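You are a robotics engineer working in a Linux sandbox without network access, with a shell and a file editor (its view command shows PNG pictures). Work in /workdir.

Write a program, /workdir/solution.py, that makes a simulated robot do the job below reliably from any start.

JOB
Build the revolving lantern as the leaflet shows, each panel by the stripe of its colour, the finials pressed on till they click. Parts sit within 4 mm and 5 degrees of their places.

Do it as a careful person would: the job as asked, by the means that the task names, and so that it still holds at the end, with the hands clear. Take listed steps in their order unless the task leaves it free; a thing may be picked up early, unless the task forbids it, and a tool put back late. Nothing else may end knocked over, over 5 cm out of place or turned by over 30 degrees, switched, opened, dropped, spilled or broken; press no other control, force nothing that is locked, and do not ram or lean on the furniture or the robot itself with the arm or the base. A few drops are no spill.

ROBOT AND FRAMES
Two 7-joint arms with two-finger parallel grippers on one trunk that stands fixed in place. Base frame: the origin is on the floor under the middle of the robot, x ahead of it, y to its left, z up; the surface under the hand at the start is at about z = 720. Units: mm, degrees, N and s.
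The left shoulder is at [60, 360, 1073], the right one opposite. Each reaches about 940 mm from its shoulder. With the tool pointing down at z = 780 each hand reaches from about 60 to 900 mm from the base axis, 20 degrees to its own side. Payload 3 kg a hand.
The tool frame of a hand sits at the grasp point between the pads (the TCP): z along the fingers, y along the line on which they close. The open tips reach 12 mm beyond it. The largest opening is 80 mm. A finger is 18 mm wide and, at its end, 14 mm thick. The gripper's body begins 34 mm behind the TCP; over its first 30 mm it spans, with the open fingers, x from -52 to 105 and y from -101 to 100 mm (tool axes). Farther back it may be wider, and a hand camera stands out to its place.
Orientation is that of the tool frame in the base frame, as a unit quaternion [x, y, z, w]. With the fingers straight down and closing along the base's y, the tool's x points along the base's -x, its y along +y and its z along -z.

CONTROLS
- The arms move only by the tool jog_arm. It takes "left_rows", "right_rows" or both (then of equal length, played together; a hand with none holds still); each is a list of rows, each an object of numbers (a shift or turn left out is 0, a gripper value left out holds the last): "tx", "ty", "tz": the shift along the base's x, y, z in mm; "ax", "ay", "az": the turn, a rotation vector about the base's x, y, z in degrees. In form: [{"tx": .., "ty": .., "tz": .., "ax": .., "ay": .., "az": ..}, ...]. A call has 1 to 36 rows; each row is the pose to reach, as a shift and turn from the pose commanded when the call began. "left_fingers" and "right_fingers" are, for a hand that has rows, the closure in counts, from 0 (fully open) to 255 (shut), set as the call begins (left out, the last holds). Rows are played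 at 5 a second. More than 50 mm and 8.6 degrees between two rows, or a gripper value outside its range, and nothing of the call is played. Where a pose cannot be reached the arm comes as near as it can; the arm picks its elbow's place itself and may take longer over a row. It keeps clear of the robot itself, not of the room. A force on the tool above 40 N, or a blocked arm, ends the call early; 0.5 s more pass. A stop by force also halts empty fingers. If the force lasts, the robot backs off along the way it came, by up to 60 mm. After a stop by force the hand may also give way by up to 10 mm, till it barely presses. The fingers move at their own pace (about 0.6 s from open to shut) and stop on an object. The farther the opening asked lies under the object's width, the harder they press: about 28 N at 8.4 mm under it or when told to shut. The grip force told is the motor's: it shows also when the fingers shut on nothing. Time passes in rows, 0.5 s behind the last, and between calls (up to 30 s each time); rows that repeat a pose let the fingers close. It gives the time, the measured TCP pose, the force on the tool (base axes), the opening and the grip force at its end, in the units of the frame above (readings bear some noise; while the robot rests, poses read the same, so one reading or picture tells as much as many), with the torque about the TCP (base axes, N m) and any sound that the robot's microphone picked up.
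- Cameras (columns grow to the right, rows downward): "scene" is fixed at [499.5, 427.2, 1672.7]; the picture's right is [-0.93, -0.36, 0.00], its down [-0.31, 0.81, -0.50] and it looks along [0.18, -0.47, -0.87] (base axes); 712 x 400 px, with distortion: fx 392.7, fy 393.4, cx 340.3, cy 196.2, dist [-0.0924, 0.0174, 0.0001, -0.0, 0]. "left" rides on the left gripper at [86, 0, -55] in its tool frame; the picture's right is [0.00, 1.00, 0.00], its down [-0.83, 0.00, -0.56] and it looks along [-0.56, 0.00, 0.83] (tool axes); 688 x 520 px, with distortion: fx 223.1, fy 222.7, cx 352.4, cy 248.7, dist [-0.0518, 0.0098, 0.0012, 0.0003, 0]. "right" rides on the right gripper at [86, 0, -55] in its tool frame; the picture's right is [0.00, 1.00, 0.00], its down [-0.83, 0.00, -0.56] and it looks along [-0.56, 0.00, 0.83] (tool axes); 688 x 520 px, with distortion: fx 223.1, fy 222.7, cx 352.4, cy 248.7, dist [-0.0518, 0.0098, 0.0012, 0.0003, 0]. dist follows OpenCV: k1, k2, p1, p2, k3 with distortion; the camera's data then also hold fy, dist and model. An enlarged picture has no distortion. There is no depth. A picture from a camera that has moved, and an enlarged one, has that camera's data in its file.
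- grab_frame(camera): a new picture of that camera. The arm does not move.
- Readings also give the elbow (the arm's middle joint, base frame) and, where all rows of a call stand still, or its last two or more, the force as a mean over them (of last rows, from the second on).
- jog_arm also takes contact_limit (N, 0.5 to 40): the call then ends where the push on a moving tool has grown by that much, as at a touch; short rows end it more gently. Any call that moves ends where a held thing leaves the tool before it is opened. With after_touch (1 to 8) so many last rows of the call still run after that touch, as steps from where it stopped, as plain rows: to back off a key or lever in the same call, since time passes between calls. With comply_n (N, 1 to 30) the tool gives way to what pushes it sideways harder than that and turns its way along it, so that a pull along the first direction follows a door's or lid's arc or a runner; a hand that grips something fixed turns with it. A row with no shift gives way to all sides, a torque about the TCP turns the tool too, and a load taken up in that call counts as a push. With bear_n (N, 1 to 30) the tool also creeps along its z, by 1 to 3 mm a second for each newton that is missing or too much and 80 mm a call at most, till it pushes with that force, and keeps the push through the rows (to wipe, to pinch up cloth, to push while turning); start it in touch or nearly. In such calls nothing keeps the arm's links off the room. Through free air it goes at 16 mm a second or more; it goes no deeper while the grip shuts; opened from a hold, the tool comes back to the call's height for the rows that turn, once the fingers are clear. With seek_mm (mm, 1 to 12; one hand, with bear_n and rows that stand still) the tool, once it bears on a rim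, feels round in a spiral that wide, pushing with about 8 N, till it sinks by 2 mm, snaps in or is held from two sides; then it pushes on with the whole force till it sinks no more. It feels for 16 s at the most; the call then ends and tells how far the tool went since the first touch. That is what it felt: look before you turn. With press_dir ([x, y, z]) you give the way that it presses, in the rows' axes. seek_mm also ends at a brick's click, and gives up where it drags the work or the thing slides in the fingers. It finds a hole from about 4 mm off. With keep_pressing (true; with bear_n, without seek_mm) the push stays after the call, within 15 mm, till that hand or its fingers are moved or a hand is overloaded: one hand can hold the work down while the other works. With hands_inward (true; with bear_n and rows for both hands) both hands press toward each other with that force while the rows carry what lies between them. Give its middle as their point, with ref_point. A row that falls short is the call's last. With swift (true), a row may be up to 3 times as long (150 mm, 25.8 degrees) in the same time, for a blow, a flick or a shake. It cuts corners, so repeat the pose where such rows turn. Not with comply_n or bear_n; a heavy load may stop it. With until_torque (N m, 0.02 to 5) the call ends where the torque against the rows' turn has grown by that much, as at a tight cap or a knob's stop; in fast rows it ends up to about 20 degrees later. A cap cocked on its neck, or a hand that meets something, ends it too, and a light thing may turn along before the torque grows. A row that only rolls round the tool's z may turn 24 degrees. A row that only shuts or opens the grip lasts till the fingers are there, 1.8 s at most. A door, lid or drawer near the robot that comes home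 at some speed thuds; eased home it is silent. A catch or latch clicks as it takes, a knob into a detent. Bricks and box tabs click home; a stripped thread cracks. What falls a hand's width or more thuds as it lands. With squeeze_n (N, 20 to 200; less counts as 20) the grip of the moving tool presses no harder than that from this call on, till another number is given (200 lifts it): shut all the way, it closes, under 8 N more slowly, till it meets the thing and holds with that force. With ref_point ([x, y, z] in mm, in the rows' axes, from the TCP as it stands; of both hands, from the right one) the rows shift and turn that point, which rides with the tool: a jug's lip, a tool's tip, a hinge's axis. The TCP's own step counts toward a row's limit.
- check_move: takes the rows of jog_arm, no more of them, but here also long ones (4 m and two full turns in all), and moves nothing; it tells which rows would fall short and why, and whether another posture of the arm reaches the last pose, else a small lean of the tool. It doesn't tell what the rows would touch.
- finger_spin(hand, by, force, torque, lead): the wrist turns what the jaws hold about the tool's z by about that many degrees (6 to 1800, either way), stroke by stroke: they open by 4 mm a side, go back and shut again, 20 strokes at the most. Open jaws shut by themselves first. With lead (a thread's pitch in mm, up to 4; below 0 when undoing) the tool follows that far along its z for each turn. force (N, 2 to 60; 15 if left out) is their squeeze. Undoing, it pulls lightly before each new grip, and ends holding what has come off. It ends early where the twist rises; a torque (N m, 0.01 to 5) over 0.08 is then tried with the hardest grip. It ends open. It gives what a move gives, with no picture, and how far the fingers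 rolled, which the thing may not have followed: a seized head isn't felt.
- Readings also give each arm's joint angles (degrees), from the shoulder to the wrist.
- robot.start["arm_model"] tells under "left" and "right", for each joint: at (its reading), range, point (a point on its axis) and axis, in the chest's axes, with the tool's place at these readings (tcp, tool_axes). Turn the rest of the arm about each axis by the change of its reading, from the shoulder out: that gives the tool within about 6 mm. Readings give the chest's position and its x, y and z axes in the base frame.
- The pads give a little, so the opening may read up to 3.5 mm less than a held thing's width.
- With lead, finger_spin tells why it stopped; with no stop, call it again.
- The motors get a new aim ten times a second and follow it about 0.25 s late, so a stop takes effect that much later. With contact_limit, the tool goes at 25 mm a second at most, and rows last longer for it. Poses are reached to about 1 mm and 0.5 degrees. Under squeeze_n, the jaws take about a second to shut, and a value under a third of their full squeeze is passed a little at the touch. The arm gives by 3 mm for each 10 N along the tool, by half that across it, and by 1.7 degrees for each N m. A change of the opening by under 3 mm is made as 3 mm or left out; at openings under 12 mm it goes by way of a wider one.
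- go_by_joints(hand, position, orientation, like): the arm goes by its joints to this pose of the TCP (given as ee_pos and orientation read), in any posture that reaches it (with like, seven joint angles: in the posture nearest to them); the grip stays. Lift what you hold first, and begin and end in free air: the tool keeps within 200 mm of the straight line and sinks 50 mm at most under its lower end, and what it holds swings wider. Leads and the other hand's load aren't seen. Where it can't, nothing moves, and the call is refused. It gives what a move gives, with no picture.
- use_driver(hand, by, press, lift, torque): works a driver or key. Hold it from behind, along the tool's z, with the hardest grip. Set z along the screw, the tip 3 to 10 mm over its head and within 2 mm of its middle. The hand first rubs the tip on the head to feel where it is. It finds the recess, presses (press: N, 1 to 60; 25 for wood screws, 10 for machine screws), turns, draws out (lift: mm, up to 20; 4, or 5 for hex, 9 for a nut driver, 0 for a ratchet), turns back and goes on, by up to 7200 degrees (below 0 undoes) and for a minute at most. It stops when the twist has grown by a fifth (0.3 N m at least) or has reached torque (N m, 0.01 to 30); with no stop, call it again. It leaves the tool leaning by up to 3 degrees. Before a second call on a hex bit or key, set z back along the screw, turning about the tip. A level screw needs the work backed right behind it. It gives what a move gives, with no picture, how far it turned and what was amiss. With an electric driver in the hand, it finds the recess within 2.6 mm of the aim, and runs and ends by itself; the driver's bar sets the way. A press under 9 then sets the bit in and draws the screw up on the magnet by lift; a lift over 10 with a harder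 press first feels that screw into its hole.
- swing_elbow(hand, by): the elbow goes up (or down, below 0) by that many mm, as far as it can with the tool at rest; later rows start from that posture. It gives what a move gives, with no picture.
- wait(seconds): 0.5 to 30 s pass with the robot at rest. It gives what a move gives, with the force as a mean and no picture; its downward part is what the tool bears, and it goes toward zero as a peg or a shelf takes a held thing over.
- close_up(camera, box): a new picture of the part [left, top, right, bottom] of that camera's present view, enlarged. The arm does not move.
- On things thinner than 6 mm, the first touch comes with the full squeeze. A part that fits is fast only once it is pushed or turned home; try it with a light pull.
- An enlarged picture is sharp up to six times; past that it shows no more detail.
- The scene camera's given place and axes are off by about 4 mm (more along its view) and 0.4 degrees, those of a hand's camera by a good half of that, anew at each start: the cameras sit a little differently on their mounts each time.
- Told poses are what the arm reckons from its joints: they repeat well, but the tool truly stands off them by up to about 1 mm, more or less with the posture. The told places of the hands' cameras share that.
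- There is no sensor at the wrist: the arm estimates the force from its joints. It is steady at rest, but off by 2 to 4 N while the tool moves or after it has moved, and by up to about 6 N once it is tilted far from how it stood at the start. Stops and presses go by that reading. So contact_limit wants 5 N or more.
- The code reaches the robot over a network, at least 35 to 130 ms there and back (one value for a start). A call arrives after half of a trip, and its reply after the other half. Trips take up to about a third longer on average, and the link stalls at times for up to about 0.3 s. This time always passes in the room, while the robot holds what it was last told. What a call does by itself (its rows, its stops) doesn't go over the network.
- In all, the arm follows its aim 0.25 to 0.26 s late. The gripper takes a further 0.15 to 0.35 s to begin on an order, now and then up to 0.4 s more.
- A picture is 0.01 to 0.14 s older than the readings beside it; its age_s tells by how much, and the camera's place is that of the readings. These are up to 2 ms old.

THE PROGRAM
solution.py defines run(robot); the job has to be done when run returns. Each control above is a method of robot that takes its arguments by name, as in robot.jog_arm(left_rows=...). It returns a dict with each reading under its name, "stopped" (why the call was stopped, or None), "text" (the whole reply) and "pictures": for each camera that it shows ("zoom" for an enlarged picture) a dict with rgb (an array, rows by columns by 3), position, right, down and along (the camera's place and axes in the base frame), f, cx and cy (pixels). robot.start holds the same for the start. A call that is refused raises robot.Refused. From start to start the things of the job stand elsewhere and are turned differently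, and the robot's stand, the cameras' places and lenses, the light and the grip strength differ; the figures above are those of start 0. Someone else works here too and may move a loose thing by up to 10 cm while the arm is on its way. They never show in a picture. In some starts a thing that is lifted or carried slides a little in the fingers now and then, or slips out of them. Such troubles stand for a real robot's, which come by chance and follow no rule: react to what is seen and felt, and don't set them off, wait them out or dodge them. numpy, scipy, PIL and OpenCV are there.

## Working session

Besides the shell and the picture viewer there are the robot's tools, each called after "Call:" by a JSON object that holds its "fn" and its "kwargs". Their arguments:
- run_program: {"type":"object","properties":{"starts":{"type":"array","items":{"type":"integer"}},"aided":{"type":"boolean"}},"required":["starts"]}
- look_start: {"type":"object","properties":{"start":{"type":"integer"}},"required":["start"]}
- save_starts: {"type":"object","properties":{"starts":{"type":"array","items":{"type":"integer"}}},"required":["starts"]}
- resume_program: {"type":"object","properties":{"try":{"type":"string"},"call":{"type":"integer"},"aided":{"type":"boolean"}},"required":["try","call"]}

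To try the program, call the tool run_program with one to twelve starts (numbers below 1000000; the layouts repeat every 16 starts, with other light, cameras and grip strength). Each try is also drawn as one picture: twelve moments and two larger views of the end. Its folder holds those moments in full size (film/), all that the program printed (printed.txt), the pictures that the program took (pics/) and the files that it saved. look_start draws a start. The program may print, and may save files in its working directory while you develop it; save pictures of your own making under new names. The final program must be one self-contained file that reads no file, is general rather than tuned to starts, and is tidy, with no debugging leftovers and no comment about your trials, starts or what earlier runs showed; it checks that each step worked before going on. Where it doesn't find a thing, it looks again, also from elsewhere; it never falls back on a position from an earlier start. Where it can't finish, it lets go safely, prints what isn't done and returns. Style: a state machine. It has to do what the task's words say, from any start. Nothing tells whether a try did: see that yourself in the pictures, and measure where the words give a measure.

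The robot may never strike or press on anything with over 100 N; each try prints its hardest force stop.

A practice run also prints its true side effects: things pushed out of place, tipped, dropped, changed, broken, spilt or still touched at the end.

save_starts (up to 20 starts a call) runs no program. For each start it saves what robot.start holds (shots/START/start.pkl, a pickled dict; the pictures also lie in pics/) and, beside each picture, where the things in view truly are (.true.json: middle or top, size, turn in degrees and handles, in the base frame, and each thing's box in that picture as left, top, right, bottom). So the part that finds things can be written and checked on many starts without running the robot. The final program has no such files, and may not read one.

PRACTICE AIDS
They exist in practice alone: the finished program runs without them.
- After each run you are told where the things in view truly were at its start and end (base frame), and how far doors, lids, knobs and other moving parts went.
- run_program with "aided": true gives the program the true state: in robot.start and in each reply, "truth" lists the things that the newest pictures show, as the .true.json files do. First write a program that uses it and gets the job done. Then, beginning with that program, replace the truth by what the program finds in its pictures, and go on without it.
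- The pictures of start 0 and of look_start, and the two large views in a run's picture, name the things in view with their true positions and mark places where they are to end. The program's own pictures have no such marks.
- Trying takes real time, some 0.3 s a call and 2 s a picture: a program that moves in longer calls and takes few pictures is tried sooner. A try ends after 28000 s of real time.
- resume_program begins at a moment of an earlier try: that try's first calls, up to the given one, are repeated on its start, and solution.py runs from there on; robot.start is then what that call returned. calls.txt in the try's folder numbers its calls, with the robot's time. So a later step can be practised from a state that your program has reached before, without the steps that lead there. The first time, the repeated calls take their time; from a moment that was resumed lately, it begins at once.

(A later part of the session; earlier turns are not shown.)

```bash
cd /workdir && cat src/g_plan.py
```

```text
# ----------------------------------------------------------------------------------------------
# Planning: the places in the lantern, and the hand and grip that bring a thing to a place.
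# ----------------------------------------------------------------------------------------------
PICK_RISE = 40.0           # from a grip up to where the hand comes from and goes to
PALM_ROOM, FINGER_ROOM, ARM_ROOM = 3.0, 0.8, 6.0
DRAGS = (0, 15, 30, 44, 58)
PROP_TILT = 12.0           # of a panel that leans on another
NUDGE_GRIPS = tip_grips(0, 1.5, (0, 20, 35))
NUDGE_RUN_UP = 24.0        # from between the finger tips to the thing that they are to push


class Seat:
    """A place in the lantern.

    A part goes into it from straight above, for the last stretch (depth) led by the base or by
    the parts in the seats that are its guides. It is first measured higher up by hover."""

    def __init__(self, step, kind, local, depth, guides=(), hover=12.0):
        self.step, self.kind, self.local = step, kind, local
        self.depth, self.guides, self.hover = depth, guides, hover
        self.thing = None

    def entry(self, base):
        """The pose in which a part begins to go in, as the guides truly stand."""
        frame = shifted(base @ self.local, self.depth * UP)
        if not self.guides:
            return frame
        meant = np.array([apply(base @ seat.local, seat.kind.top) for seat in self.guides])
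        found = np.array([apply(seat.thing.pose, seat.kind.top) for seat in self.guides])
        arms, moves = meant - meant.mean(0), found - meant
        yaw = math.degrees(np.cross(arms, moves)[:, 2].sum() / ((arms ** 2).sum() + 1))
        return shifted(frame, moves.mean(0) * (1, 1, 0)) @ flat_pose(0, 0, 0, yaw)


def lantern_seats():
    """All the seats, in the order of the leaflet's steps and the far ones first."""
    shoulder = BASE_HEIGHT + BAR_LENGTH
    lights = [Seat(2, TEA_LIGHT, pose((0, side * WELL_OFFSET, BASE_HEIGHT - WELL_DEPTH)), WELL_DEPTH)
              for side in (1, -1)]
    spindle = Seat(3, SPINDLE, pose(UP * (BASE_HEIGHT - SPINDLE_DEPTH)), SPINDLE_DEPTH)
    carousel = Seat(4, CAROUSEL, pose(UP * (BASE_HEIGHT + CAROUSEL_LIFT)),
                    SPINDLE.top[2] - SPINDLE_DEPTH - CAROUSEL_LIFT, [spindle])
    posts = [Seat(5, POST, pose((x * POST_OFFSET, y * POST_OFFSET, BASE_HEIGHT - TENON_LENGTH)),
                  TENON_LENGTH) for x in (1, -1) for y in (1, -1)]
    panels = []
    for kind, x, y in ((RED_PANEL, 1, 0), (YELLOW_PANEL, 0, 1), (YELLOW_PANEL, 0, -1), (RED_PANEL, -1, 0)):
        local = flat_pose(x * POST_OFFSET, y * POST_OFFSET, BASE_HEIGHT, 90 * x)
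        guides = [post for post in posts if post.local[:2, 3] @ (x, y) > 0]
        panels.append(Seat(6, kind, local, BAR_LENGTH, guides, PEG_LENGTH + 10))
    crown = Seat(7, CROWN, pose(UP * shoulder), PEG_LENGTH, posts)
    finials = [Seat(8, FINIAL, pose((*post.local[:2, 3], shoulder + CROWN_THICKNESS)),
                    PEG_LENGTH - CROWN_THICKNESS, [post]) for post in posts]
    return lights + [spindle, carousel] + posts + panels + [crown] + finials


def rising(tool):
    """The way up that keeps the pads in their planes."""
    return unit(UP - tool[2, 1] * tool[:3, 1])


class Places:
    """Poses that a thing may be taken from or put to, what each costs, and the rise from it."""

    def __init__(self, frames, costs=0.0, rises=PICK_RISE):
        self.frames = np.array(frames).reshape(-1, 4, 4)
        self.costs, self.rises = (np.broadcast_to(values, len(self.frames)) for values in (costs, rises))


class Stance:
    """A way for a hand to stand at a thing: the thing's pose, the tool's, and the opening."""

    def __init__(self, places, index, tool, opening, cost):
        self.index, self.frame, self.rise = index, places.frames[index], places.rises[index]
        self.tool, self.opening, self.cost = tool, opening, cost
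        self.above = shifted(tool, self.rise * rising(tool))
        self.posture = None            # at the pose above


class Plan:
    def __init__(self, hand, thing, grip, pick, place):
        self.hand, self.thing, self.grip, self.pick, self.place = hand, thing, grip, pick, place
        self.cost = grip.penalty + pick.cost + place.cost
        self.support = None            # what the thing is to lean on
        self.is_nudge = False          # whether the thing is pushed and not lifted


class Planner(Scene):
    """The scene, and the means to choose how to move the things in it."""

    def __init__(self, robot):
        super().__init__(robot)
        self.failures = []             # tool poses that have led to trouble

    def stance(self, hand, grip, places, solids, limit, barred):
        """The cheapest stance under a limit with room for the hand, or None.

        The places with the barred indices are left out, and those without room are added to them."""
        tools = places.frames @ grip.tool
        raised = tools + places.rises[:, None, None] * (pose(UP) - np.eye(4))
        slack = np.minimum(hand.arm.slack(tools), hand.arm.slack(raised))
        easy = tool_rotation(heading(tools[0, :3, 3] - hand.arm.shoulder), 15)
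        costs = places.costs + angles_from(easy, tools) / 70 + (np.maximum(0, 40 - slack) / 16) ** 2
        for failure in self.failures:
            near = np.linalg.norm(tools[:, :3, 3] - failure[:3, 3], axis=1) < 15
            costs += 3.0 * (near & (angles_from(failure[:3, :3], tools) < 25))
        costs[(slack < 0) | (tools[:, 2, 2] > -0.15)] = np.inf
        costs[barred] = np.inf
        left = np.flatnonzero(costs < limit)
        corners = (PALM_CORNERS @ tools[left, :3, :3].transpose(0, 2, 1) + tools[left, None, :3, 3]).reshape(-1, 3)
        gaps = np.minimum(self.board.solids()[0].gap(corners), corners[:, 2] - TABLE_TOP)
        costs[left[gaps.reshape(-1, len(PALM_CORNERS)).min(1) < PALM_ROOM]] = np.inf
        best = None
        for i in np.argsort(costs):
            if costs[i] >= limit:
                break
            way = [shifted(tools[i], rise * rising(tools[i]))
                   for rise in np.linspace(0, places.rises[i], 2 + int(places.rises[i] // 30))]
            room = least_gap(apply(way[0], PALM_SKIN), solids)
            if room >= PALM_ROOM:
                room = min(room, *(least_gap(apply(tool, PALM_SKIN), solids) for tool in way[1:]))
            if room < PALM_ROOM:
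                barred.append(i)
                continue
            for spare in (16, 11, 7):
                fingers = np.vstack([finger_skin(grip.width + spare), finger_skin(grip.width)])
                gap = least_gap(np.vstack([apply(tool, fingers) for tool in way]), solids)
                cost = costs[i] + max(0, 10 - room) / 2 + max(0, 3 - gap) + (16 - spare) / 8
                if gap >= FINGER_ROOM and cost < limit:
                    best = Stance(places, i, tools[i], grip.width + spare, cost)
                    limit = cost
                if gap > 3:
                    break
        return best

    def posed(self, hand, stance, solids, barred):
        """Finds the arm a posture for a stance, or else bars it; tells whether there is one."""
        postures = hand.arm.postures(stance.above, hand.joints)
        for posture in sorted(postures, key=lambda joints: np.abs(joints - hand.joints).sum()):
            path = hand.arm.follow(posture, [stance.tool])
            if path is not None:
                middles, radii = hand.arm.balls(path[[0, -1]])
                if min(least_gap(balls, solids, radii) for balls in middles) > ARM_ROOM:
                    stance.posture = posture
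                    return True
        barred.append(stance.index)
        return False

    def plan(self, thing, places, limit=np.inf, without=()):
        """The cheapest plan under a limit to take a thing and bring it to one of the places."""
        solids, best = self.solids(thing, *without), None
        starts = Places(thing.pose @ thing.kind.symmetries, rises=max(PICK_RISE, thing.sunk + 12))
        for grip, hand in itertools.product(thing.kind.grips, self.hands):
            no_picks, no_places = [], []
            while len(no_places) < 300:
                left = limit - grip.penalty
                pick = self.stance(hand, grip, starts, solids, left, no_picks)
                place = pick and self.stance(hand, grip, places, solids, left - pick.cost, no_places)
                if not place:
                    break
                if self.posed(hand, pick, solids, no_picks) and self.posed(hand, place, solids, no_places):
                    best = Plan(hand, thing, grip, pick, place)
                    limit = best.cost - 0.3
                    break
        return best

    def replan(self, plan, places):
        """The plan for a thing that is in the hand already, as it sits there, or None."""
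        hand, solids, barred = plan.hand, self.solids(plan.thing), []
        grip = Grip(inverse(hand.hold), plan.grip.width, 0.0)
        while place := self.stance(hand, grip, places, solids, np.inf, barred):
            if self.posed(hand, place, solids, barred):
                return Plan(hand, plan.thing, grip, plan.pick, place)
        return None

    def seat_places(self, seat, base):
        """Where a part may be let go in its seat; a panel may slide the last of the way by itself."""
        shorts = np.array((0.0, 10.0, 20.0) if seat.kind in PANELS else (0.0,))
        frames = [shifted(base @ seat.local, short * UP) @ seat.kind.symmetries for short in shorts]
        shorts = shorts.repeat(seat.kind.turns)
        return Places(frames, shorts / 4, seat.depth + seat.hover - shorts)

    def free_spots(self, thing, keep_off, upright=True):
        """Places on the board for a thing, with room around it and clear of some solids.

        A lying thing may be let go with a tilt that it rights itself from. If it isn't to be
        upright, it lies with its top towards the robot."""
        xs, ys = np.meshgrid(np.arange(-140, 141, 10), np.arange(-400, 401, 10))
        points = apply(self.board.pose, np.c_[xs.ravel(), ys.ravel(), np.full(xs.size, BOARD_THICKNESS)])
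        radius = thing.kind.skin[:, 0].max()
        others = [solid for other in self.things if other not in (thing, self.board) for solid in other.solids()]
        room, away = (np.min([solid.gap(points + 12 * UP) for solid in solids], 0) - radius
                      for solids in (others, keep_off))
        reach = np.max([np.linalg.norm((points - hand.arm.shoulder)[:, :2], axis=1) for hand in self.hands], 0)
        costs = (np.maximum(0, 45 - room) / 12 + np.maximum(0, 85 - away) / 12
                 + np.maximum(0, reach - 740) / 60)
        costs[(room < 18) | (away < 45)] = np.inf
        if upright:
            leans = (0, 8, 14, 19) if tilt_of(thing.pose) > 60 else (0,)
            ways = [(flat_pose(0, 0, 1.0 + radius * math.sin(math.radians(tilt)), yaw)
                     @ pose(rotation=turn((0, tilt, 0))), (tilt / 8) ** 2)
                    for yaw in range(0, 360, 15) for tilt in leans]
        else:
            ways = [(flat_pose(0, 0, 1.0, yaw) @ thing.kind.rests[1] @ roll, abs(yaw - 180) / 30)
                    for yaw in range(90, 271, 30) for roll in thing.kind.symmetries[::thing.kind.turns // 4]]
        frames, prices = [], []
        for _ in range(12):
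            i = costs.argmin()
            for frame, price in ways if np.isfinite(costs[i]) else ():
                skin = apply(frame, thing.kind.skin[::4]) + points[i]
                if upright or min(least_gap(skin, others), least_gap(skin, keep_off) - 25) > 10:
                    frames.append(shifted(frame, points[i]))
                    prices.append(costs[i] + price)
            costs[np.linalg.norm(points - points[i], axis=1) < 35] = np.inf
        return Places(frames, prices) if frames else None

    def nudges(self, thing, keep_off):
        """Straight ways along which a thing can be pushed to more room, the best first."""
        others = [solid for other in self.things if other not in (thing, self.board) for solid in other.solids()]
        tall = keep_off + [solid for solid in others if solid.outline(0)[:, 2].max() > BOARD_TOP + 45]
        skin, bounds = thing.skin() + 2 * UP, others + self.board.solids()
        over = np.r_[thing.middle()[:2], BOARD_TOP + 45]
        on_board = inverse(self.board.pose)
        limits = np.maximum(np.abs(apply(on_board, over)[:2]), (145, 480))
        tightest, rated = min(least_gap(skin, bounds), 3.0) - 1.0, []

        def room(way):
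            headroom = min(solid.gap(over[None] + way)[0] for solid in tall)
            return min(headroom, 120) + 2 * min(least_gap(skin + way, others), 25) - np.linalg.norm(way) / 8

        for direction in circle(24):
            ways = list(itertools.takewhile(
                lambda way: least_gap(skin + way, bounds) > tightest
                and (np.abs(apply(on_board, over + way)[:2]) <= limits).all(),
                np.outer(np.arange(5, 160, 5), direction)))
            for choice in (ways[5:12], ways[12:]):
                rated += [max(((room(way), way) for way in choice), key=lambda pair: pair[0])] if choice else []
        return [way for value, way in sorted(rated, key=lambda pair: -pair[0]) if value > room(0 * UP) + 10]

    def nudge_plan(self, thing, way):
        """The cheapest plan to push a thing along a way with the fingers shut, or None."""
        ahead, skin, middle = unit(way), thing.skin(), thing.middle()
        struck = skin[np.abs((skin - middle) @ np.cross(UP, ahead)) < 18]
        start = middle + ahead * (((struck - middle) @ ahead).min() - NUDGE_RUN_UP)
        way, low, high = way + ahead * NUDGE_RUN_UP / 2, struck[:, 2].min(), struck[:, 2].max()
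        floors = [z for z in BOARD_TOP + np.array((-BOARD_THICKNESS, 0, 9, 20, BASE_HEIGHT)) if low - 13 < z < high - 5]
        if not floors:
            return None
        starts = Places([flat_pose(*start[:2], z, yaw) for z in floors for yaw in range(0, 360, 15)],
                        np.repeat(np.abs(floors - low) / 3, 24))
        near = [solid for solid in self.solids(thing)
                if solid.gap(start[None] + way / 2)[0] < 220 + np.linalg.norm(way) / 2]
        swept = thing.solids() + [solid.moved(pose(-share * way)) for solid in near
                                  for share in np.linspace(0, 1, 2 + int(np.linalg.norm(way) // 18))]
        best, limit = None, np.inf
        for grip, hand in itertools.product(NUDGE_GRIPS, self.hands):
            barred = []
            while pick := self.stance(hand, grip, starts, swept, limit - grip.penalty, barred):
                end = Stance(Places(shifted(thing.pose, way)), 0, shifted(pick.tool, way), pick.opening, 0.0)
                if (self.posed(hand, pick, swept, barred)
                        and hand.arm.follow(pick.posture, [pick.tool, end.tool, end.above]) is not None):
                    best = Plan(hand, thing, Grip(inverse(thing.pose) @ pick.tool, 0.0, grip.penalty), pick, end)
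                    pick.frame, best.is_nudge, limit = thing.pose, True, best.cost - 0.3
                barred.append(pick.index)
        return best

    def leaning_places(self, panel, upright):
        """Poses in which a panel leans towards an upright one with an end jutting out past it."""
        plane = panel.kind.twin(flat_pose(*upright.pose[:3, 3], yaw_of(upright.pose)), flat_pose(0, 0, 0, -90))
        for side, jut in itertools.product((0, 180), (-50, 50)):
            def leaning(foot):
                return plane @ flat_pose(0, 0, 1.0, side) @ pose((jut, foot, 0), turn((PROP_TILT, 0, 0)))

            edge = spaced((-52, -1.5, 117), (52, -1.5, 117), 4)
            for foot in np.arange(40.0, 15.0, -0.5):
                if least_gap(apply(leaning(foot), edge), upright.solids()) < 1.0:
                    frame = leaning(foot + 0.5)
                    if least_gap(apply(frame, panel.kind.skin), self.solids(panel, upright, self.board)) > 1:
                        yield frame
                    break
```

```bash
cd /workdir && cat src/i_job.py
```

```text
# ----------------------------------------------------------------------------------------------
# The job as a state machine. Each state is a method that gives the next state.
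# ----------------------------------------------------------------------------------------------
MOST_TROUBLES = 8          # in a row, with nothing achieved between them
MOST_FETCHES = 90
ENTRY_TRIES = 5
WELL_PLAY = 15.0           # from a finger in the middle of a well to its wall
PUSHER = pose((-91.8, 0, 25), tool_rotation(0, 30))     # the tool with its tips at the base's side


class Job(Builder):
    def __init__(self, robot):
        super().__init__(robot)
        self.task = None               # the plan that is being carried out
        self.seat = None               # where it leads; None if the thing is only put aside
        self.lookers = []
        self.origin = None             # where the base stood at first
        self.site = None               # where the lantern is built
        self.left_alone = set()        # things that were to be put aside, but can't be
        self.trouble = None
        self.mishap = None             # where something has gone wrong, till that has been looked over
        self.troubles = self.tries = self.fetches = 0

    def run(self):
        state = self.survey
        state = getattr(self, 'first', state)  #dev
        while state:
            self.note("state", name=state.__name__)  #dev
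            try:
                state = state()
            except Trouble as trouble:
                print(f"Trouble: {trouble}.")
                self.trouble, self.troubles = trouble, self.troubles + trouble.weight
                state = self.recover if self.troubles <= MOST_TROUBLES else self.finish

    def survey(self):
        self.take_stock()
        self.origin = self.base.pose
        self.site = self.best_site()
        return self.choose

    def best_site(self):
        """Where the base has to stand for the panels to be in reach: as near its place as may be."""
        sites = []
        for drag in DRAGS:
            site = shifted(self.origin, (-drag, 0, 0))
            frame = [Thing(seat.kind, site @ seat.local) for seat in self.seats if seat.step in (4, 5)]
            self.things += frame
            plans = [self.cheapest([(panel, seat) for panel in self.every(seat.kind)], site)[0]
                     for seat in self.seats if seat.kind in PANELS]
            del self.things[-len(frame):]
            worst = max(plan.cost if plan else np.inf for plan in plans)
            self.note("site", drag=drag, worst=worst)  #dev
            sites.append((worst + 0.05 * drag + 2.0 * (drag > 0) + 3.0 * (drag > 45), -drag, site))
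            if worst < 7:
                break
        return min(sites, key=lambda entry: entry[:2])[2]

    def cheapest(self, pairs, base):
        """The cheapest plan for any pair of a thing and a seat, and that seat."""
        best, chosen = None, None
        for thing, seat in pairs:
            plan = self.plan(thing, self.seat_places(seat, base), best.cost - 0.5 if best else np.inf)
            if plan:
                best, chosen = plan, seat
        return best, chosen

    def footprint(self):
        """The room that the lantern takes, from where the base stands to where it is to stand."""
        block = box((-80, 80), (-80, 80), (0, 185))
        return [block.moved(frame) for frame in (self.base.pose, self.site, self.origin)]

    def plan_aside(self, thing, upright, keep_off=()):
        """Plans to put a thing where there is room around it, and tells whether that can be done."""
        spots = self.free_spots(thing, self.footprint() + list(keep_off), upright)
        self.task = spots and self.plan(thing, spots)
        return bool(self.task)

    def plan_shift(self, thing, keep_off=()):
        """Plans to put a thing aside in any way that suits its kind."""
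        fallen = thing.kind not in PANELS + (CROWN,) and tilt_of(thing.pose) > 10
        return ((thing.kind not in STANDS and self.plan_aside(thing, True, keep_off))
                or ((fallen or thing.kind is FINIAL) and self.plan_aside(thing, False, keep_off)))

    def plan_leaning(self, panel, frees):
        """Plans to lean a panel on another, in a place for which frees holds."""
        uprights = [other for kind in PANELS for other in self.loose(kind)
                    if other is not panel and not other.support]
        uprights.sort(key=lambda other: (round(other.pose[0, 3] / 30), distance(other.pose, panel.pose)))
        for support in uprights:
            for frame in list(self.leaning_places(panel, support)):
                self.task = self.plan(panel, Places(frame @ panel.kind.symmetries))
                before, panel.pose = panel.pose, frame
                freed = self.task and frees(support)
                panel.pose = before
                if freed:
                    self.task.support = support
                    return True
        return False

    def neighbours(self, part, place):
        """The loose things that may bar a hand's way with a part, the nearest first."""
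        palms = np.array([part.middle(), apply(place, part.kind.middle)]) + 45 * UP
        supports, rated = [thing.support for thing in self.things], []
        for thing in (thing for kind in KIT for thing in self.loose(kind)):
            in_rack = STANDS.get(thing.kind) is RACK and tilt_of(thing.pose) < 10
            gap = min(solid.gap(palms).min() for solid in thing.solids())
            in_reach = least_gap(part.skin(), thing.solids()) < 30 or (thing.kind.top[2] > 30 and gap < 140)
            if in_reach and not in_rack and thing not in supports + [part] and thing.kind is not CROWN:
                rated.append((gap, thing))
        return [thing for _, thing in sorted(rated, key=lambda pair: pair[0])[:4]]

    def plan_clearing(self, part, places):
        """Plans to take away a neighbour that bars the way by which a part could go to the places."""
        near = self.neighbours(part, places.frames[0])
        around = [cylinder(60, (-40, 150)).moved(pose(part.middle()))]
        if not near or not self.plan(part, places, without=near):
            return False
        for group in (group for count in (1, 2, 3) for group in itertools.combinations(near, count)):
            for thing in group if self.plan(part, places, without=group) else ():
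                rest = [other for other in group if other is not thing]
                if self.plan_shift(thing, around) or (thing.kind in PANELS and self.plan_leaning(
                        thing, lambda support: support not in rest and self.plan(part, places, without=rest))):
                    return True
        return False

    def plan_nudge(self, thing):
        """Plans to push a thing to where there is more room."""
        ways = self.nudges(thing, self.footprint())[:16] if thing.kind not in PANELS else []
        self.task = next(filter(None, (self.nudge_plan(thing, way) for way in ways)), None)
        return bool(self.task)

    def plan_tidying(self, to_drag):
        """Plans to stand a finial up, or to take a thing from where it would be hard to get later."""
        finials = sorted(self.loose(FINIAL), key=lambda thing: tilt_of(thing.pose))
        others = self.loose(TEA_LIGHT) + self.loose(CAROUSEL) if to_drag else []
        in_the_way = [thing for thing in finials + others if thing not in self.left_alone
                      and least_gap(thing.skin(), self.footprint()) < (39 if thing in finials else 8)]
        for thing in finials + others:
            lies = thing in finials and tilt_of(thing.pose) > 20 and thing not in self.left_alone
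            if (lies or thing in in_the_way) and self.plan_aside(thing, True):
                return True
            if lies and thing not in in_the_way:
                self.left_alone.add(thing)
        if any(thing in finials and self.plan_aside(thing, False) for thing in in_the_way):
            return True
        for thing in in_the_way:
            spots = self.free_spots(thing, self.footprint(), thing not in finials or tilt_of(thing.pose) < 20)
            if self.troubles < MOST_TROUBLES / 2 and ((spots and self.plan_clearing(thing, spots))
                                                      or self.plan_nudge(thing)):
                self.troubles += 1
                return True
            self.left_alone.add(thing)
        return False

    def choose(self):
        """Decides what is to be moved next, and how."""
        empty = [seat for seat in self.seats if not seat.thing]
        self.task, self.seat, self.tries = None, None, 0
        if any(thing.in_doubt for thing in self.things):
            return self.look_again
        if self.mishap is not None:
            return self.look_around
        if not empty or self.fetches > MOST_FETCHES:
            return self.push_back
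        to_drag = len(empty) == len(self.seats) and distance(self.base.pose, self.site) > 8
        if self.plan_tidying(to_drag):
            return self.approach
        if to_drag:
            self.task = self.plan(self.base, Places(self.site @ self.base.kind.symmetries[:1]))
            if self.task:
                return self.approach
        supports = [thing.support for thing in self.things]
        for seat in [seat for seat in empty if seat.step == empty[0].step]:
            parts = [thing for thing in self.loose(seat.kind) if thing not in supports]
            self.task, self.seat = self.cheapest([(thing, seat) for thing in parts], self.base.pose)
            if self.task:
                return self.approach
        return self.unblock

    def unblock(self):
        """Makes room when no hand can bring the next part to its place as things stand."""
        seat = next(seat for seat in self.seats if not seat.thing)
        parts, places = self.loose(seat.kind), self.seat_places(seat, self.base.pose)
        self.troubles += 1
        if self.troubles <= MOST_TROUBLES and (
                any(self.plan_shift(part) for part in parts if not part.is_aside)
                or any(self.plan_clearing(part, places) for part in parts)
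                or any(self.plan_shift(part) for part in parts if part.is_aside)
                or any(self.plan_nudge(part) for part in parts)):
            self.failures.append(self.task.place.tool)
            return self.approach
        self.task, parts[-1].in_doubt = None, True
        raise Stuck(f"no {seat.kind.name} can be brought to its place")

    def look_again(self):
        """Finds the things whose places are in doubt."""
        if self.base.in_doubt:
            self.find_lantern()
            if len(self.lantern()) == 1 and distance(self.base.pose, self.site) > DRAGS[-1]:
                self.origin = self.base.pose
                self.site = self.best_site()
        for thing in [thing for thing in self.things if thing.in_doubt]:
            before = thing.middle()
            self.seek(thing)
            if np.linalg.norm(thing.middle() - before) > 8:
                thing.is_aside = False
                self.left_alone.discard(thing)
        return self.choose

    def look_around(self):
        """Looks whether the loose things around a mishap are still where they were."""
        centre, self.mishap = np.r_[self.mishap[:2], BOARD_TOP], None
        hand = min(self.hands, key=lambda hand: np.linalg.norm(hand.arm.shoulder - centre))
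        near = [thing for kind in KIT for thing in self.loose(kind)
                if np.linalg.norm(thing.middle() - centre) < 260]
        middles = np.array([centre] + [thing.middle() for thing in near])
        halves = [middles[(middles[:, 1] - middles[:, 1].mean()) * side >= 0] for side in (1, -1)]
        views = self.tour([(hand, [middles] + halves, azimuth, 65, 340) for azimuth in (170, 10)])
        for thing in near:
            believed, best = thing.pose, self.best_views(thing, views, 2)
            quality = self.measure(thing, best, (2, 2, 0.7, 1, 1, 3), (5.0,)) if best else 1.0
            self.note("around", thing, q=quality, n=len(best))  #dev
            thing.pose, thing.in_doubt = believed, quality < GOOD_FIT
        return self.choose

    def approach(self):
        """Brings the hand over the thing and makes sure that the thing is still there."""
        hand, thing, pick = self.task.hand, self.task.thing, self.task.pick
        self.note("task", thing, plan=self.task)  #dev
        self.fetches += 1
        self.travel(hand, pick.above, pick.posture, pick.opening)
        thing.in_doubt = not self.confirm(thing, hand)
        tool = thing.kind.twin(thing.pose, pick.frame) @ self.task.grip.tool
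        if thing.in_doubt or distance(tool, pick.tool) > 3.5 or angle_between(tool, pick.tool) > 4:
            thing.views = []
            return self.choose
        pick.tool = tool
        return self.nudge if self.task.is_nudge else self.drag if thing is self.base else self.grasp

    def grasp(self):
        task = self.task
        self.grip(task.hand, task.thing, task.grip, task.pick.tool)
        if not self.rise(task.hand, task.pick.rise):
            self.let_go(task.hand, task.pick.opening)
            raise Trouble(f"a {task.thing.kind.name} doesn't come free")
        return self.carry

    def nudge(self):
        """Pushes a thing out of a narrow place, with the fingers shut."""
        hand, thing, tool = self.task.hand, self.task.thing, self.task.pick.tool
        self.glide(hand, [shifted(tool, 14 * UP), tool], step=8.0, opening=0.0, contact_limit=TOUCH)
        if distance(hand.pose, tool) > GIVE:
            raise Trouble(f"the fingers met something on the way to a {thing.kind.name}")
        way = (self.task.place.tool - tool)[:3, 3] * (1, 1, 0)
        reply = self.glide(hand, [shifted(hand.aim, way)], step=4.0, contact_limit=TOUCH + 2)
        self.note("push", off=hand.pose[:3, 3] - tool[:3, 3], way=way, reply=reply)  #dev
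        thing.pose = shifted(thing.pose, (hand.pose - tool)[:3, 3] * (0.8, 0.8, 0))
        thing.in_doubt, self.mishap = True, thing.middle()
        self.left_alone.discard(thing)
        self.glide(hand, [shifted(hand.aim, 2 * UP - 5 * unit(way))], rest=0)
        self.rise(hand, PICK_RISE, UP)
        return self.choose

    def drag(self):
        """Draws the base to the site, with a finger in each of its wells."""
        hand, tool = self.task.hand, self.task.pick.tool
        self.glide(hand, [shifted(tool, 12 * UP)], step=8.0, rest=0, contact_limit=TOUCH)
        self.glide(hand, [shifted(tool, -2 * UP)], step=2.0, contact_limit=TOUCH)
        if hand.pose[2, 3] > tool[2, 3] + GIVE:
            raise Trouble("the fingers don't go into the wells")
        way = (self.site - self.base.pose)[:3, 3] * (1, 1, 0)
        self.base.in_doubt = True
        reply = self.glide(hand, [shifted(hand.pose, way + WELL_PLAY * unit(way) - UP)], step=3.0, contact_limit=25)
        self.note("push", off=hand.pose[:3, 3] - tool[:3, 3], way=way, reply=reply)  #dev
        self.base.pose = shifted(self.base.pose, way)
        for thing in (thing for kind in KIT for thing in self.loose(kind)):
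            thing.in_doubt |= least_gap(thing.skin(), self.base.solids()) < 3
        self.glide(hand, [shifted(hand.aim, 1.5 * UP - 4 * unit(way))], rest=0)
        self.rise(hand, PICK_RISE)
        return self.choose

    def carry(self):
        hand, place = self.task.hand, self.task.place
        self.travel(hand, place.above, place.posture)
        if not self.seat:
            return self.set_down
        entry = self.seat.entry(self.base.pose)
        points = apply(entry, self.seat.kind.skin[::1 + len(self.seat.kind.skin) // 24] * (1, 1, 0.3) + 3 * UP)
        self.lookers = self.post_watcher(hand, points, place.tool)
        return self.line_up

    def set_down(self):
        """Puts a thing aside and sees how it has come to stand."""
        hand, thing, place = self.task.hand, self.task.thing, self.task.place
        self.glide(hand, [shifted(place.tool, 10 * UP)], step=10.0, rest=0, contact_limit=TOUCH)
        self.glide(hand, [place.tool], step=2.5, contact_limit=TOUCH)
        self.let_go(hand, place.opening)
        thing.support, thing.is_aside = self.task.support, True
        self.left_alone.discard(thing)
        if thing.support:
            thing.pose, thing.in_doubt, thing.support.in_doubt = place.frame, True, True
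            return self.choose
        if tilt_of(thing.pose) < 30 and thing.kind not in STANDS:
            thing.pose = flat_pose(*thing.pose[:2, 3], BOARD_TOP, yaw_of(thing.pose))
        view = self.picture(hand, thing.skin(), 30)
        quality = self.measure(thing, [view], (4, 4, 0.3, 0.3, 0.3, 15), (8.0, 4.0))
        self.note("aside", thing, views=[view], q=quality, off=thing.pose[:3, 3] - place.frame[:3, 3])  #dev
        thing.views, thing.in_doubt = [view], quality < GOOD_FIT
        return self.choose

    def sight(self):
        """Measures the held part; if it has slid far, the way to its seat has to be planned anew."""
        hand, before = self.task.hand, self.task.hand.hold
        if self.gauge(hand.load, self.seat, self.lookers, hand) < GOOD_FIT - 0.15:
            hand.hold = before
            raise Trouble(f"the {self.seat.kind.name} isn't in the hand as it should be")
        if angle_between(self.seat.kind.twin(before, hand.hold), hand.hold) > 7:
            raise Trouble(f"the {self.seat.kind.name} has turned in the fingers")

    def line_up(self):
        """Steers the part, by what the cameras see, to just over its seat."""
        hand, thing = self.task.hand, self.task.thing
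        for height in (6.5, 3.5):
            self.sight()
            entry = self.seat.entry(self.base.pose)
            over = thing.pose[2, 3] - entry[2, 3]
            if over > height + 8 or angle_between(thing.kind.twin(entry, thing.pose), thing.pose) > 2:
                self.steer(hand, shifted(entry, max(over - 1.5, height + 4) * UP), step=5.0)
            self.steer(hand, shifted(entry, height * UP), step=5.0, contact_limit=TOUCH)
        for height in (2.3, 1.1):
            self.slide(hand, entry[:3, 3] + height * UP)
        self.note("lined", off=thing.pose[:3, 3] - entry[:3, 3], turn=turn_vector(thing.kind.twin(entry, thing.pose)[:3, :3] @ thing.pose[:3, :3].T))  #dev
        return self.enter

    def enter(self):
        """Lowers the part a little way into its seat, and backs out if it doesn't go in."""
        hand, thing = self.task.hand, self.task.thing
        entry, sink = self.seat.entry(self.base.pose), min(5.0, self.seat.depth - 1.5)
        self.heard = ""
        reply = self.slide(hand, entry[:3, 3] - sink * UP, step=1.3, contact_limit=TOUCH)
        self.sight()
        depth = self.depth_in(thing, self.seat)
        self.note("enter", depth=depth, reply=reply)  #dev
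        if depth > sink - 2.6:
            return self.press if thing.kind is FINIAL else self.lower
        self.rise(hand, 11.0, UP)
        self.tries += 1
        if self.tries >= ENTRY_TRIES:
            raise Trouble(f"a {thing.kind.name} doesn't go into its seat")
        return self.line_up

    def lower(self):
        """Lowers the part to the bottom of its seat; where it sticks, it is eased and set right."""
        hand, thing = self.task.hand, self.task.thing
        way_in = self.task.place.rise - self.seat.hover - 0.2
        for force in (TOUCH, TOUCH + 3, TOUCH + 6):
            bottom = self.seat.entry(self.base.pose)[:3, 3] - way_in * UP
            if thing.pose[2, 3] > bottom[2] + 10:
                self.slide(hand, bottom + 6 * UP, step=4.0, rest=0, contact_limit=force + 2)
            if thing.pose[2, 3] < bottom[2] + 12:
                self.slide(hand, bottom, step=1.5, contact_limit=force)
            self.note("lower", left=thing.pose[:3, 3] - bottom)  #dev
            if thing.pose[2, 3] < bottom[2] + max(GIVE, self.seat.depth / 12):
                return self.release
            self.rise(hand, 2.0, UP)
            self.sight()
            entry = self.seat.entry(self.base.pose)
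            self.steer(hand, shifted(entry, (thing.pose[2, 3] - entry[2, 3]) * UP), contact_limit=force)
        raise Trouble(f"a {thing.kind.name} sticks in its seat")

    def press(self):
        """Presses a finial home. If it doesn't click, the finger tips bear on it from above."""
        hand, thing = self.task.hand, self.task.thing
        rest = self.seat.depth - self.depth_in(thing, self.seat)
        clicked = self.push_down(hand, rest + PRESS_TRAVEL - 1) or self.push_down(hand, PRESS_TRAVEL + 4)
        self.note("press", clicked=clicked, depth=self.depth_in(thing, self.seat))  #dev
        self.let_go(hand, self.task.place.opening)
        thing.pose = shifted(self.seat.entry(self.base.pose), -self.seat.depth * UP)
        if not clicked:
            tips = pose(apply(thing.pose, FINIAL.top), hand.aim[:3, :3]) @ pose(-FINGER_TIP * UP)
            self.glide(hand, [shifted(tips, 25 * UP), shifted(tips, 8 * UP)], opening=4.0, contact_limit=TOUCH)
            clicked = self.push_down(hand, 8 + PRESS_TRAVEL + 3)
            self.rise(hand, PICK_RISE, UP)
        if not clicked:
            print("A finial was pressed hard, but no click was heard.")
            return self.inspect
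        self.seat.thing, self.troubles = thing, 0
        return self.choose

    def release(self):
        self.let_go(self.task.hand, self.task.place.opening)
        return self.inspect

    def inspect(self):
        """Makes sure that the part sits in its place, by a second look if the first leaves doubt."""
        thing, seat, hand = self.task.thing, self.seat, self.task.hand
        released = thing.pose
        for last_look in (False, True):
            thing.pose = released
            quality = self.gauge(thing, seat, self.lookers)
            off, turned = self.misfit(seat, thing)
            self.note("inspect", thing, off=off, turned=turned, at=(inverse(self.base.pose) @ thing.pose)[:3, 3])  #dev
            if quality > GOOD_FIT - 0.1 and off < PLACE_SHIFT and turned < PLACE_TURN:
                seat.thing, self.troubles = thing, 0
                return self.choose
            if not last_look:
                self.face(hand, thing.skin()[::8], heading(hand.pose[:3, 0]) + 45, 40, 220,
                          period=90, alone=False)
        thing.sunk, thing.in_doubt = self.depth_in(thing, seat) + seat.hover, quality < GOOD_FIT - 0.1
        self.task = None
        raise Trouble(f"a {thing.kind.name} doesn't sit in its place")

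    def get_clear(self):
        """Lifts the working hand out of where it was working."""
        hand, task = self.task.hand, self.task
        if hand.load and not hand.holds():
            self.set_fingers(hand, task.place.opening)
            hand.load = None
        near = [stance.above[2, 3] for stance in (task.pick, task.place)
                if np.linalg.norm((stance.above - hand.pose)[:2, 3]) < 25]
        self.rise(hand, max([10.0] + [height - hand.pose[2, 3] for height in near]), UP)

    def recover(self):
        """Gets clear after a trouble, and goes on with what is in the hand or looks again."""
        if self.site is None:
            return self.survey
        if not self.task:
            return self.choose
        hand, self.tries = self.task.hand, 0
        self.failures.append((self.task.place if hand.load else self.task.pick).tool)
        self.get_clear()
        if not isinstance(self.trouble, NoWay):
            self.mishap = hand.pose[:3, 3]
        if isinstance(self.trouble, LanternMoved):
            self.find_lantern()
        if not hand.load:
            self.task.thing.in_doubt = not isinstance(self.trouble, NoWay)
            return self.choose
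        places = (self.seat_places(self.seat, self.base.pose) if self.seat
                  else Places(self.task.place.frame @ hand.load.kind.symmetries))
        plan = self.replan(self.task, places)
        if not plan or self.troubles % 3 == 0:
            back = self.replan(self.task, self.way_back())
            plan, self.seat = (back, None) if back else (plan, self.seat)
        if not plan:
            raise Trouble(f"there is no place for the {hand.load.kind.name} in the hand")
        self.task = plan
        return self.carry

    def way_back(self):
        """The place that the thing in the hand was taken from."""
        return Places(self.task.pick.tool @ self.task.hand.hold, rises=self.task.pick.rise)

    def push_back(self):
        """Pushes the lantern, by the near side of its base, to where the base stood at first."""
        self.task, forward = None, self.origin[:3, 0]
        hand = self.left if self.base.pose[1, 3] > 0 else self.right
        tool = pose(self.base.pose[:3, 3], self.origin[:3, :3]) @ PUSHER
        for short in (4.0, 0.0, 0.0):
            way = (self.origin - self.base.pose)[:3, 3] * (1, 1, 0)
            self.note("push", way=way, yaw=yaw_of(self.base.pose) - yaw_of(self.origin))  #dev
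            ahead = way @ forward
            if ahead < 1.5:
                break
            self.travel(hand, shifted(tool, -25 * forward), opening=FULL_OPENING)
            self.glide(hand, [shifted(tool, -2 * forward)], step=6.0, rest=0, contact_limit=25)
            aside = np.clip(way - ahead * forward, -0.4 * ahead, 0.4 * ahead)
            self.glide(hand, [shifted(tool, (ahead - min(short, ahead / 2)) * forward + aside)],
                       step=3.0, contact_limit=25)
            for thing in self.lantern():
                thing.pose = shifted(thing.pose, (hand.aim - tool)[:3, 3] * (1, 1, 0))
            tool = hand.aim
            self.glide(hand, [shifted(tool, -25 * forward)])
            self.find_lantern()
        return self.finish

    def finish(self):
        """Puts back what is still held, takes the hands away and tells what isn't done."""
        for hand in sorted(self.hands, key=lambda hand: hand.load is None):
            try:
                if hand.load:
                    self.get_clear()
                plan = hand.load and self.replan(self.task, self.way_back())
                if plan:
                    self.travel(hand, plan.place.above, plan.place.posture)
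                if hand.load:
                    self.glide(hand, [shifted(hand.aim, -300 * UP)], step=4.0, contact_limit=TOUCH)
                    self.let_go(hand, self.task.place.opening)
                self.withdraw(hand)
            except Trouble as trouble:
                print(f"Trouble: {trouble}.")
        missing = [seat.kind.name for seat in self.seats if not seat.thing]
        print("Not in place: " + ", ".join(missing) + "." if missing else "The lantern is built.")


def run(robot):
    Job(robot).run()
```

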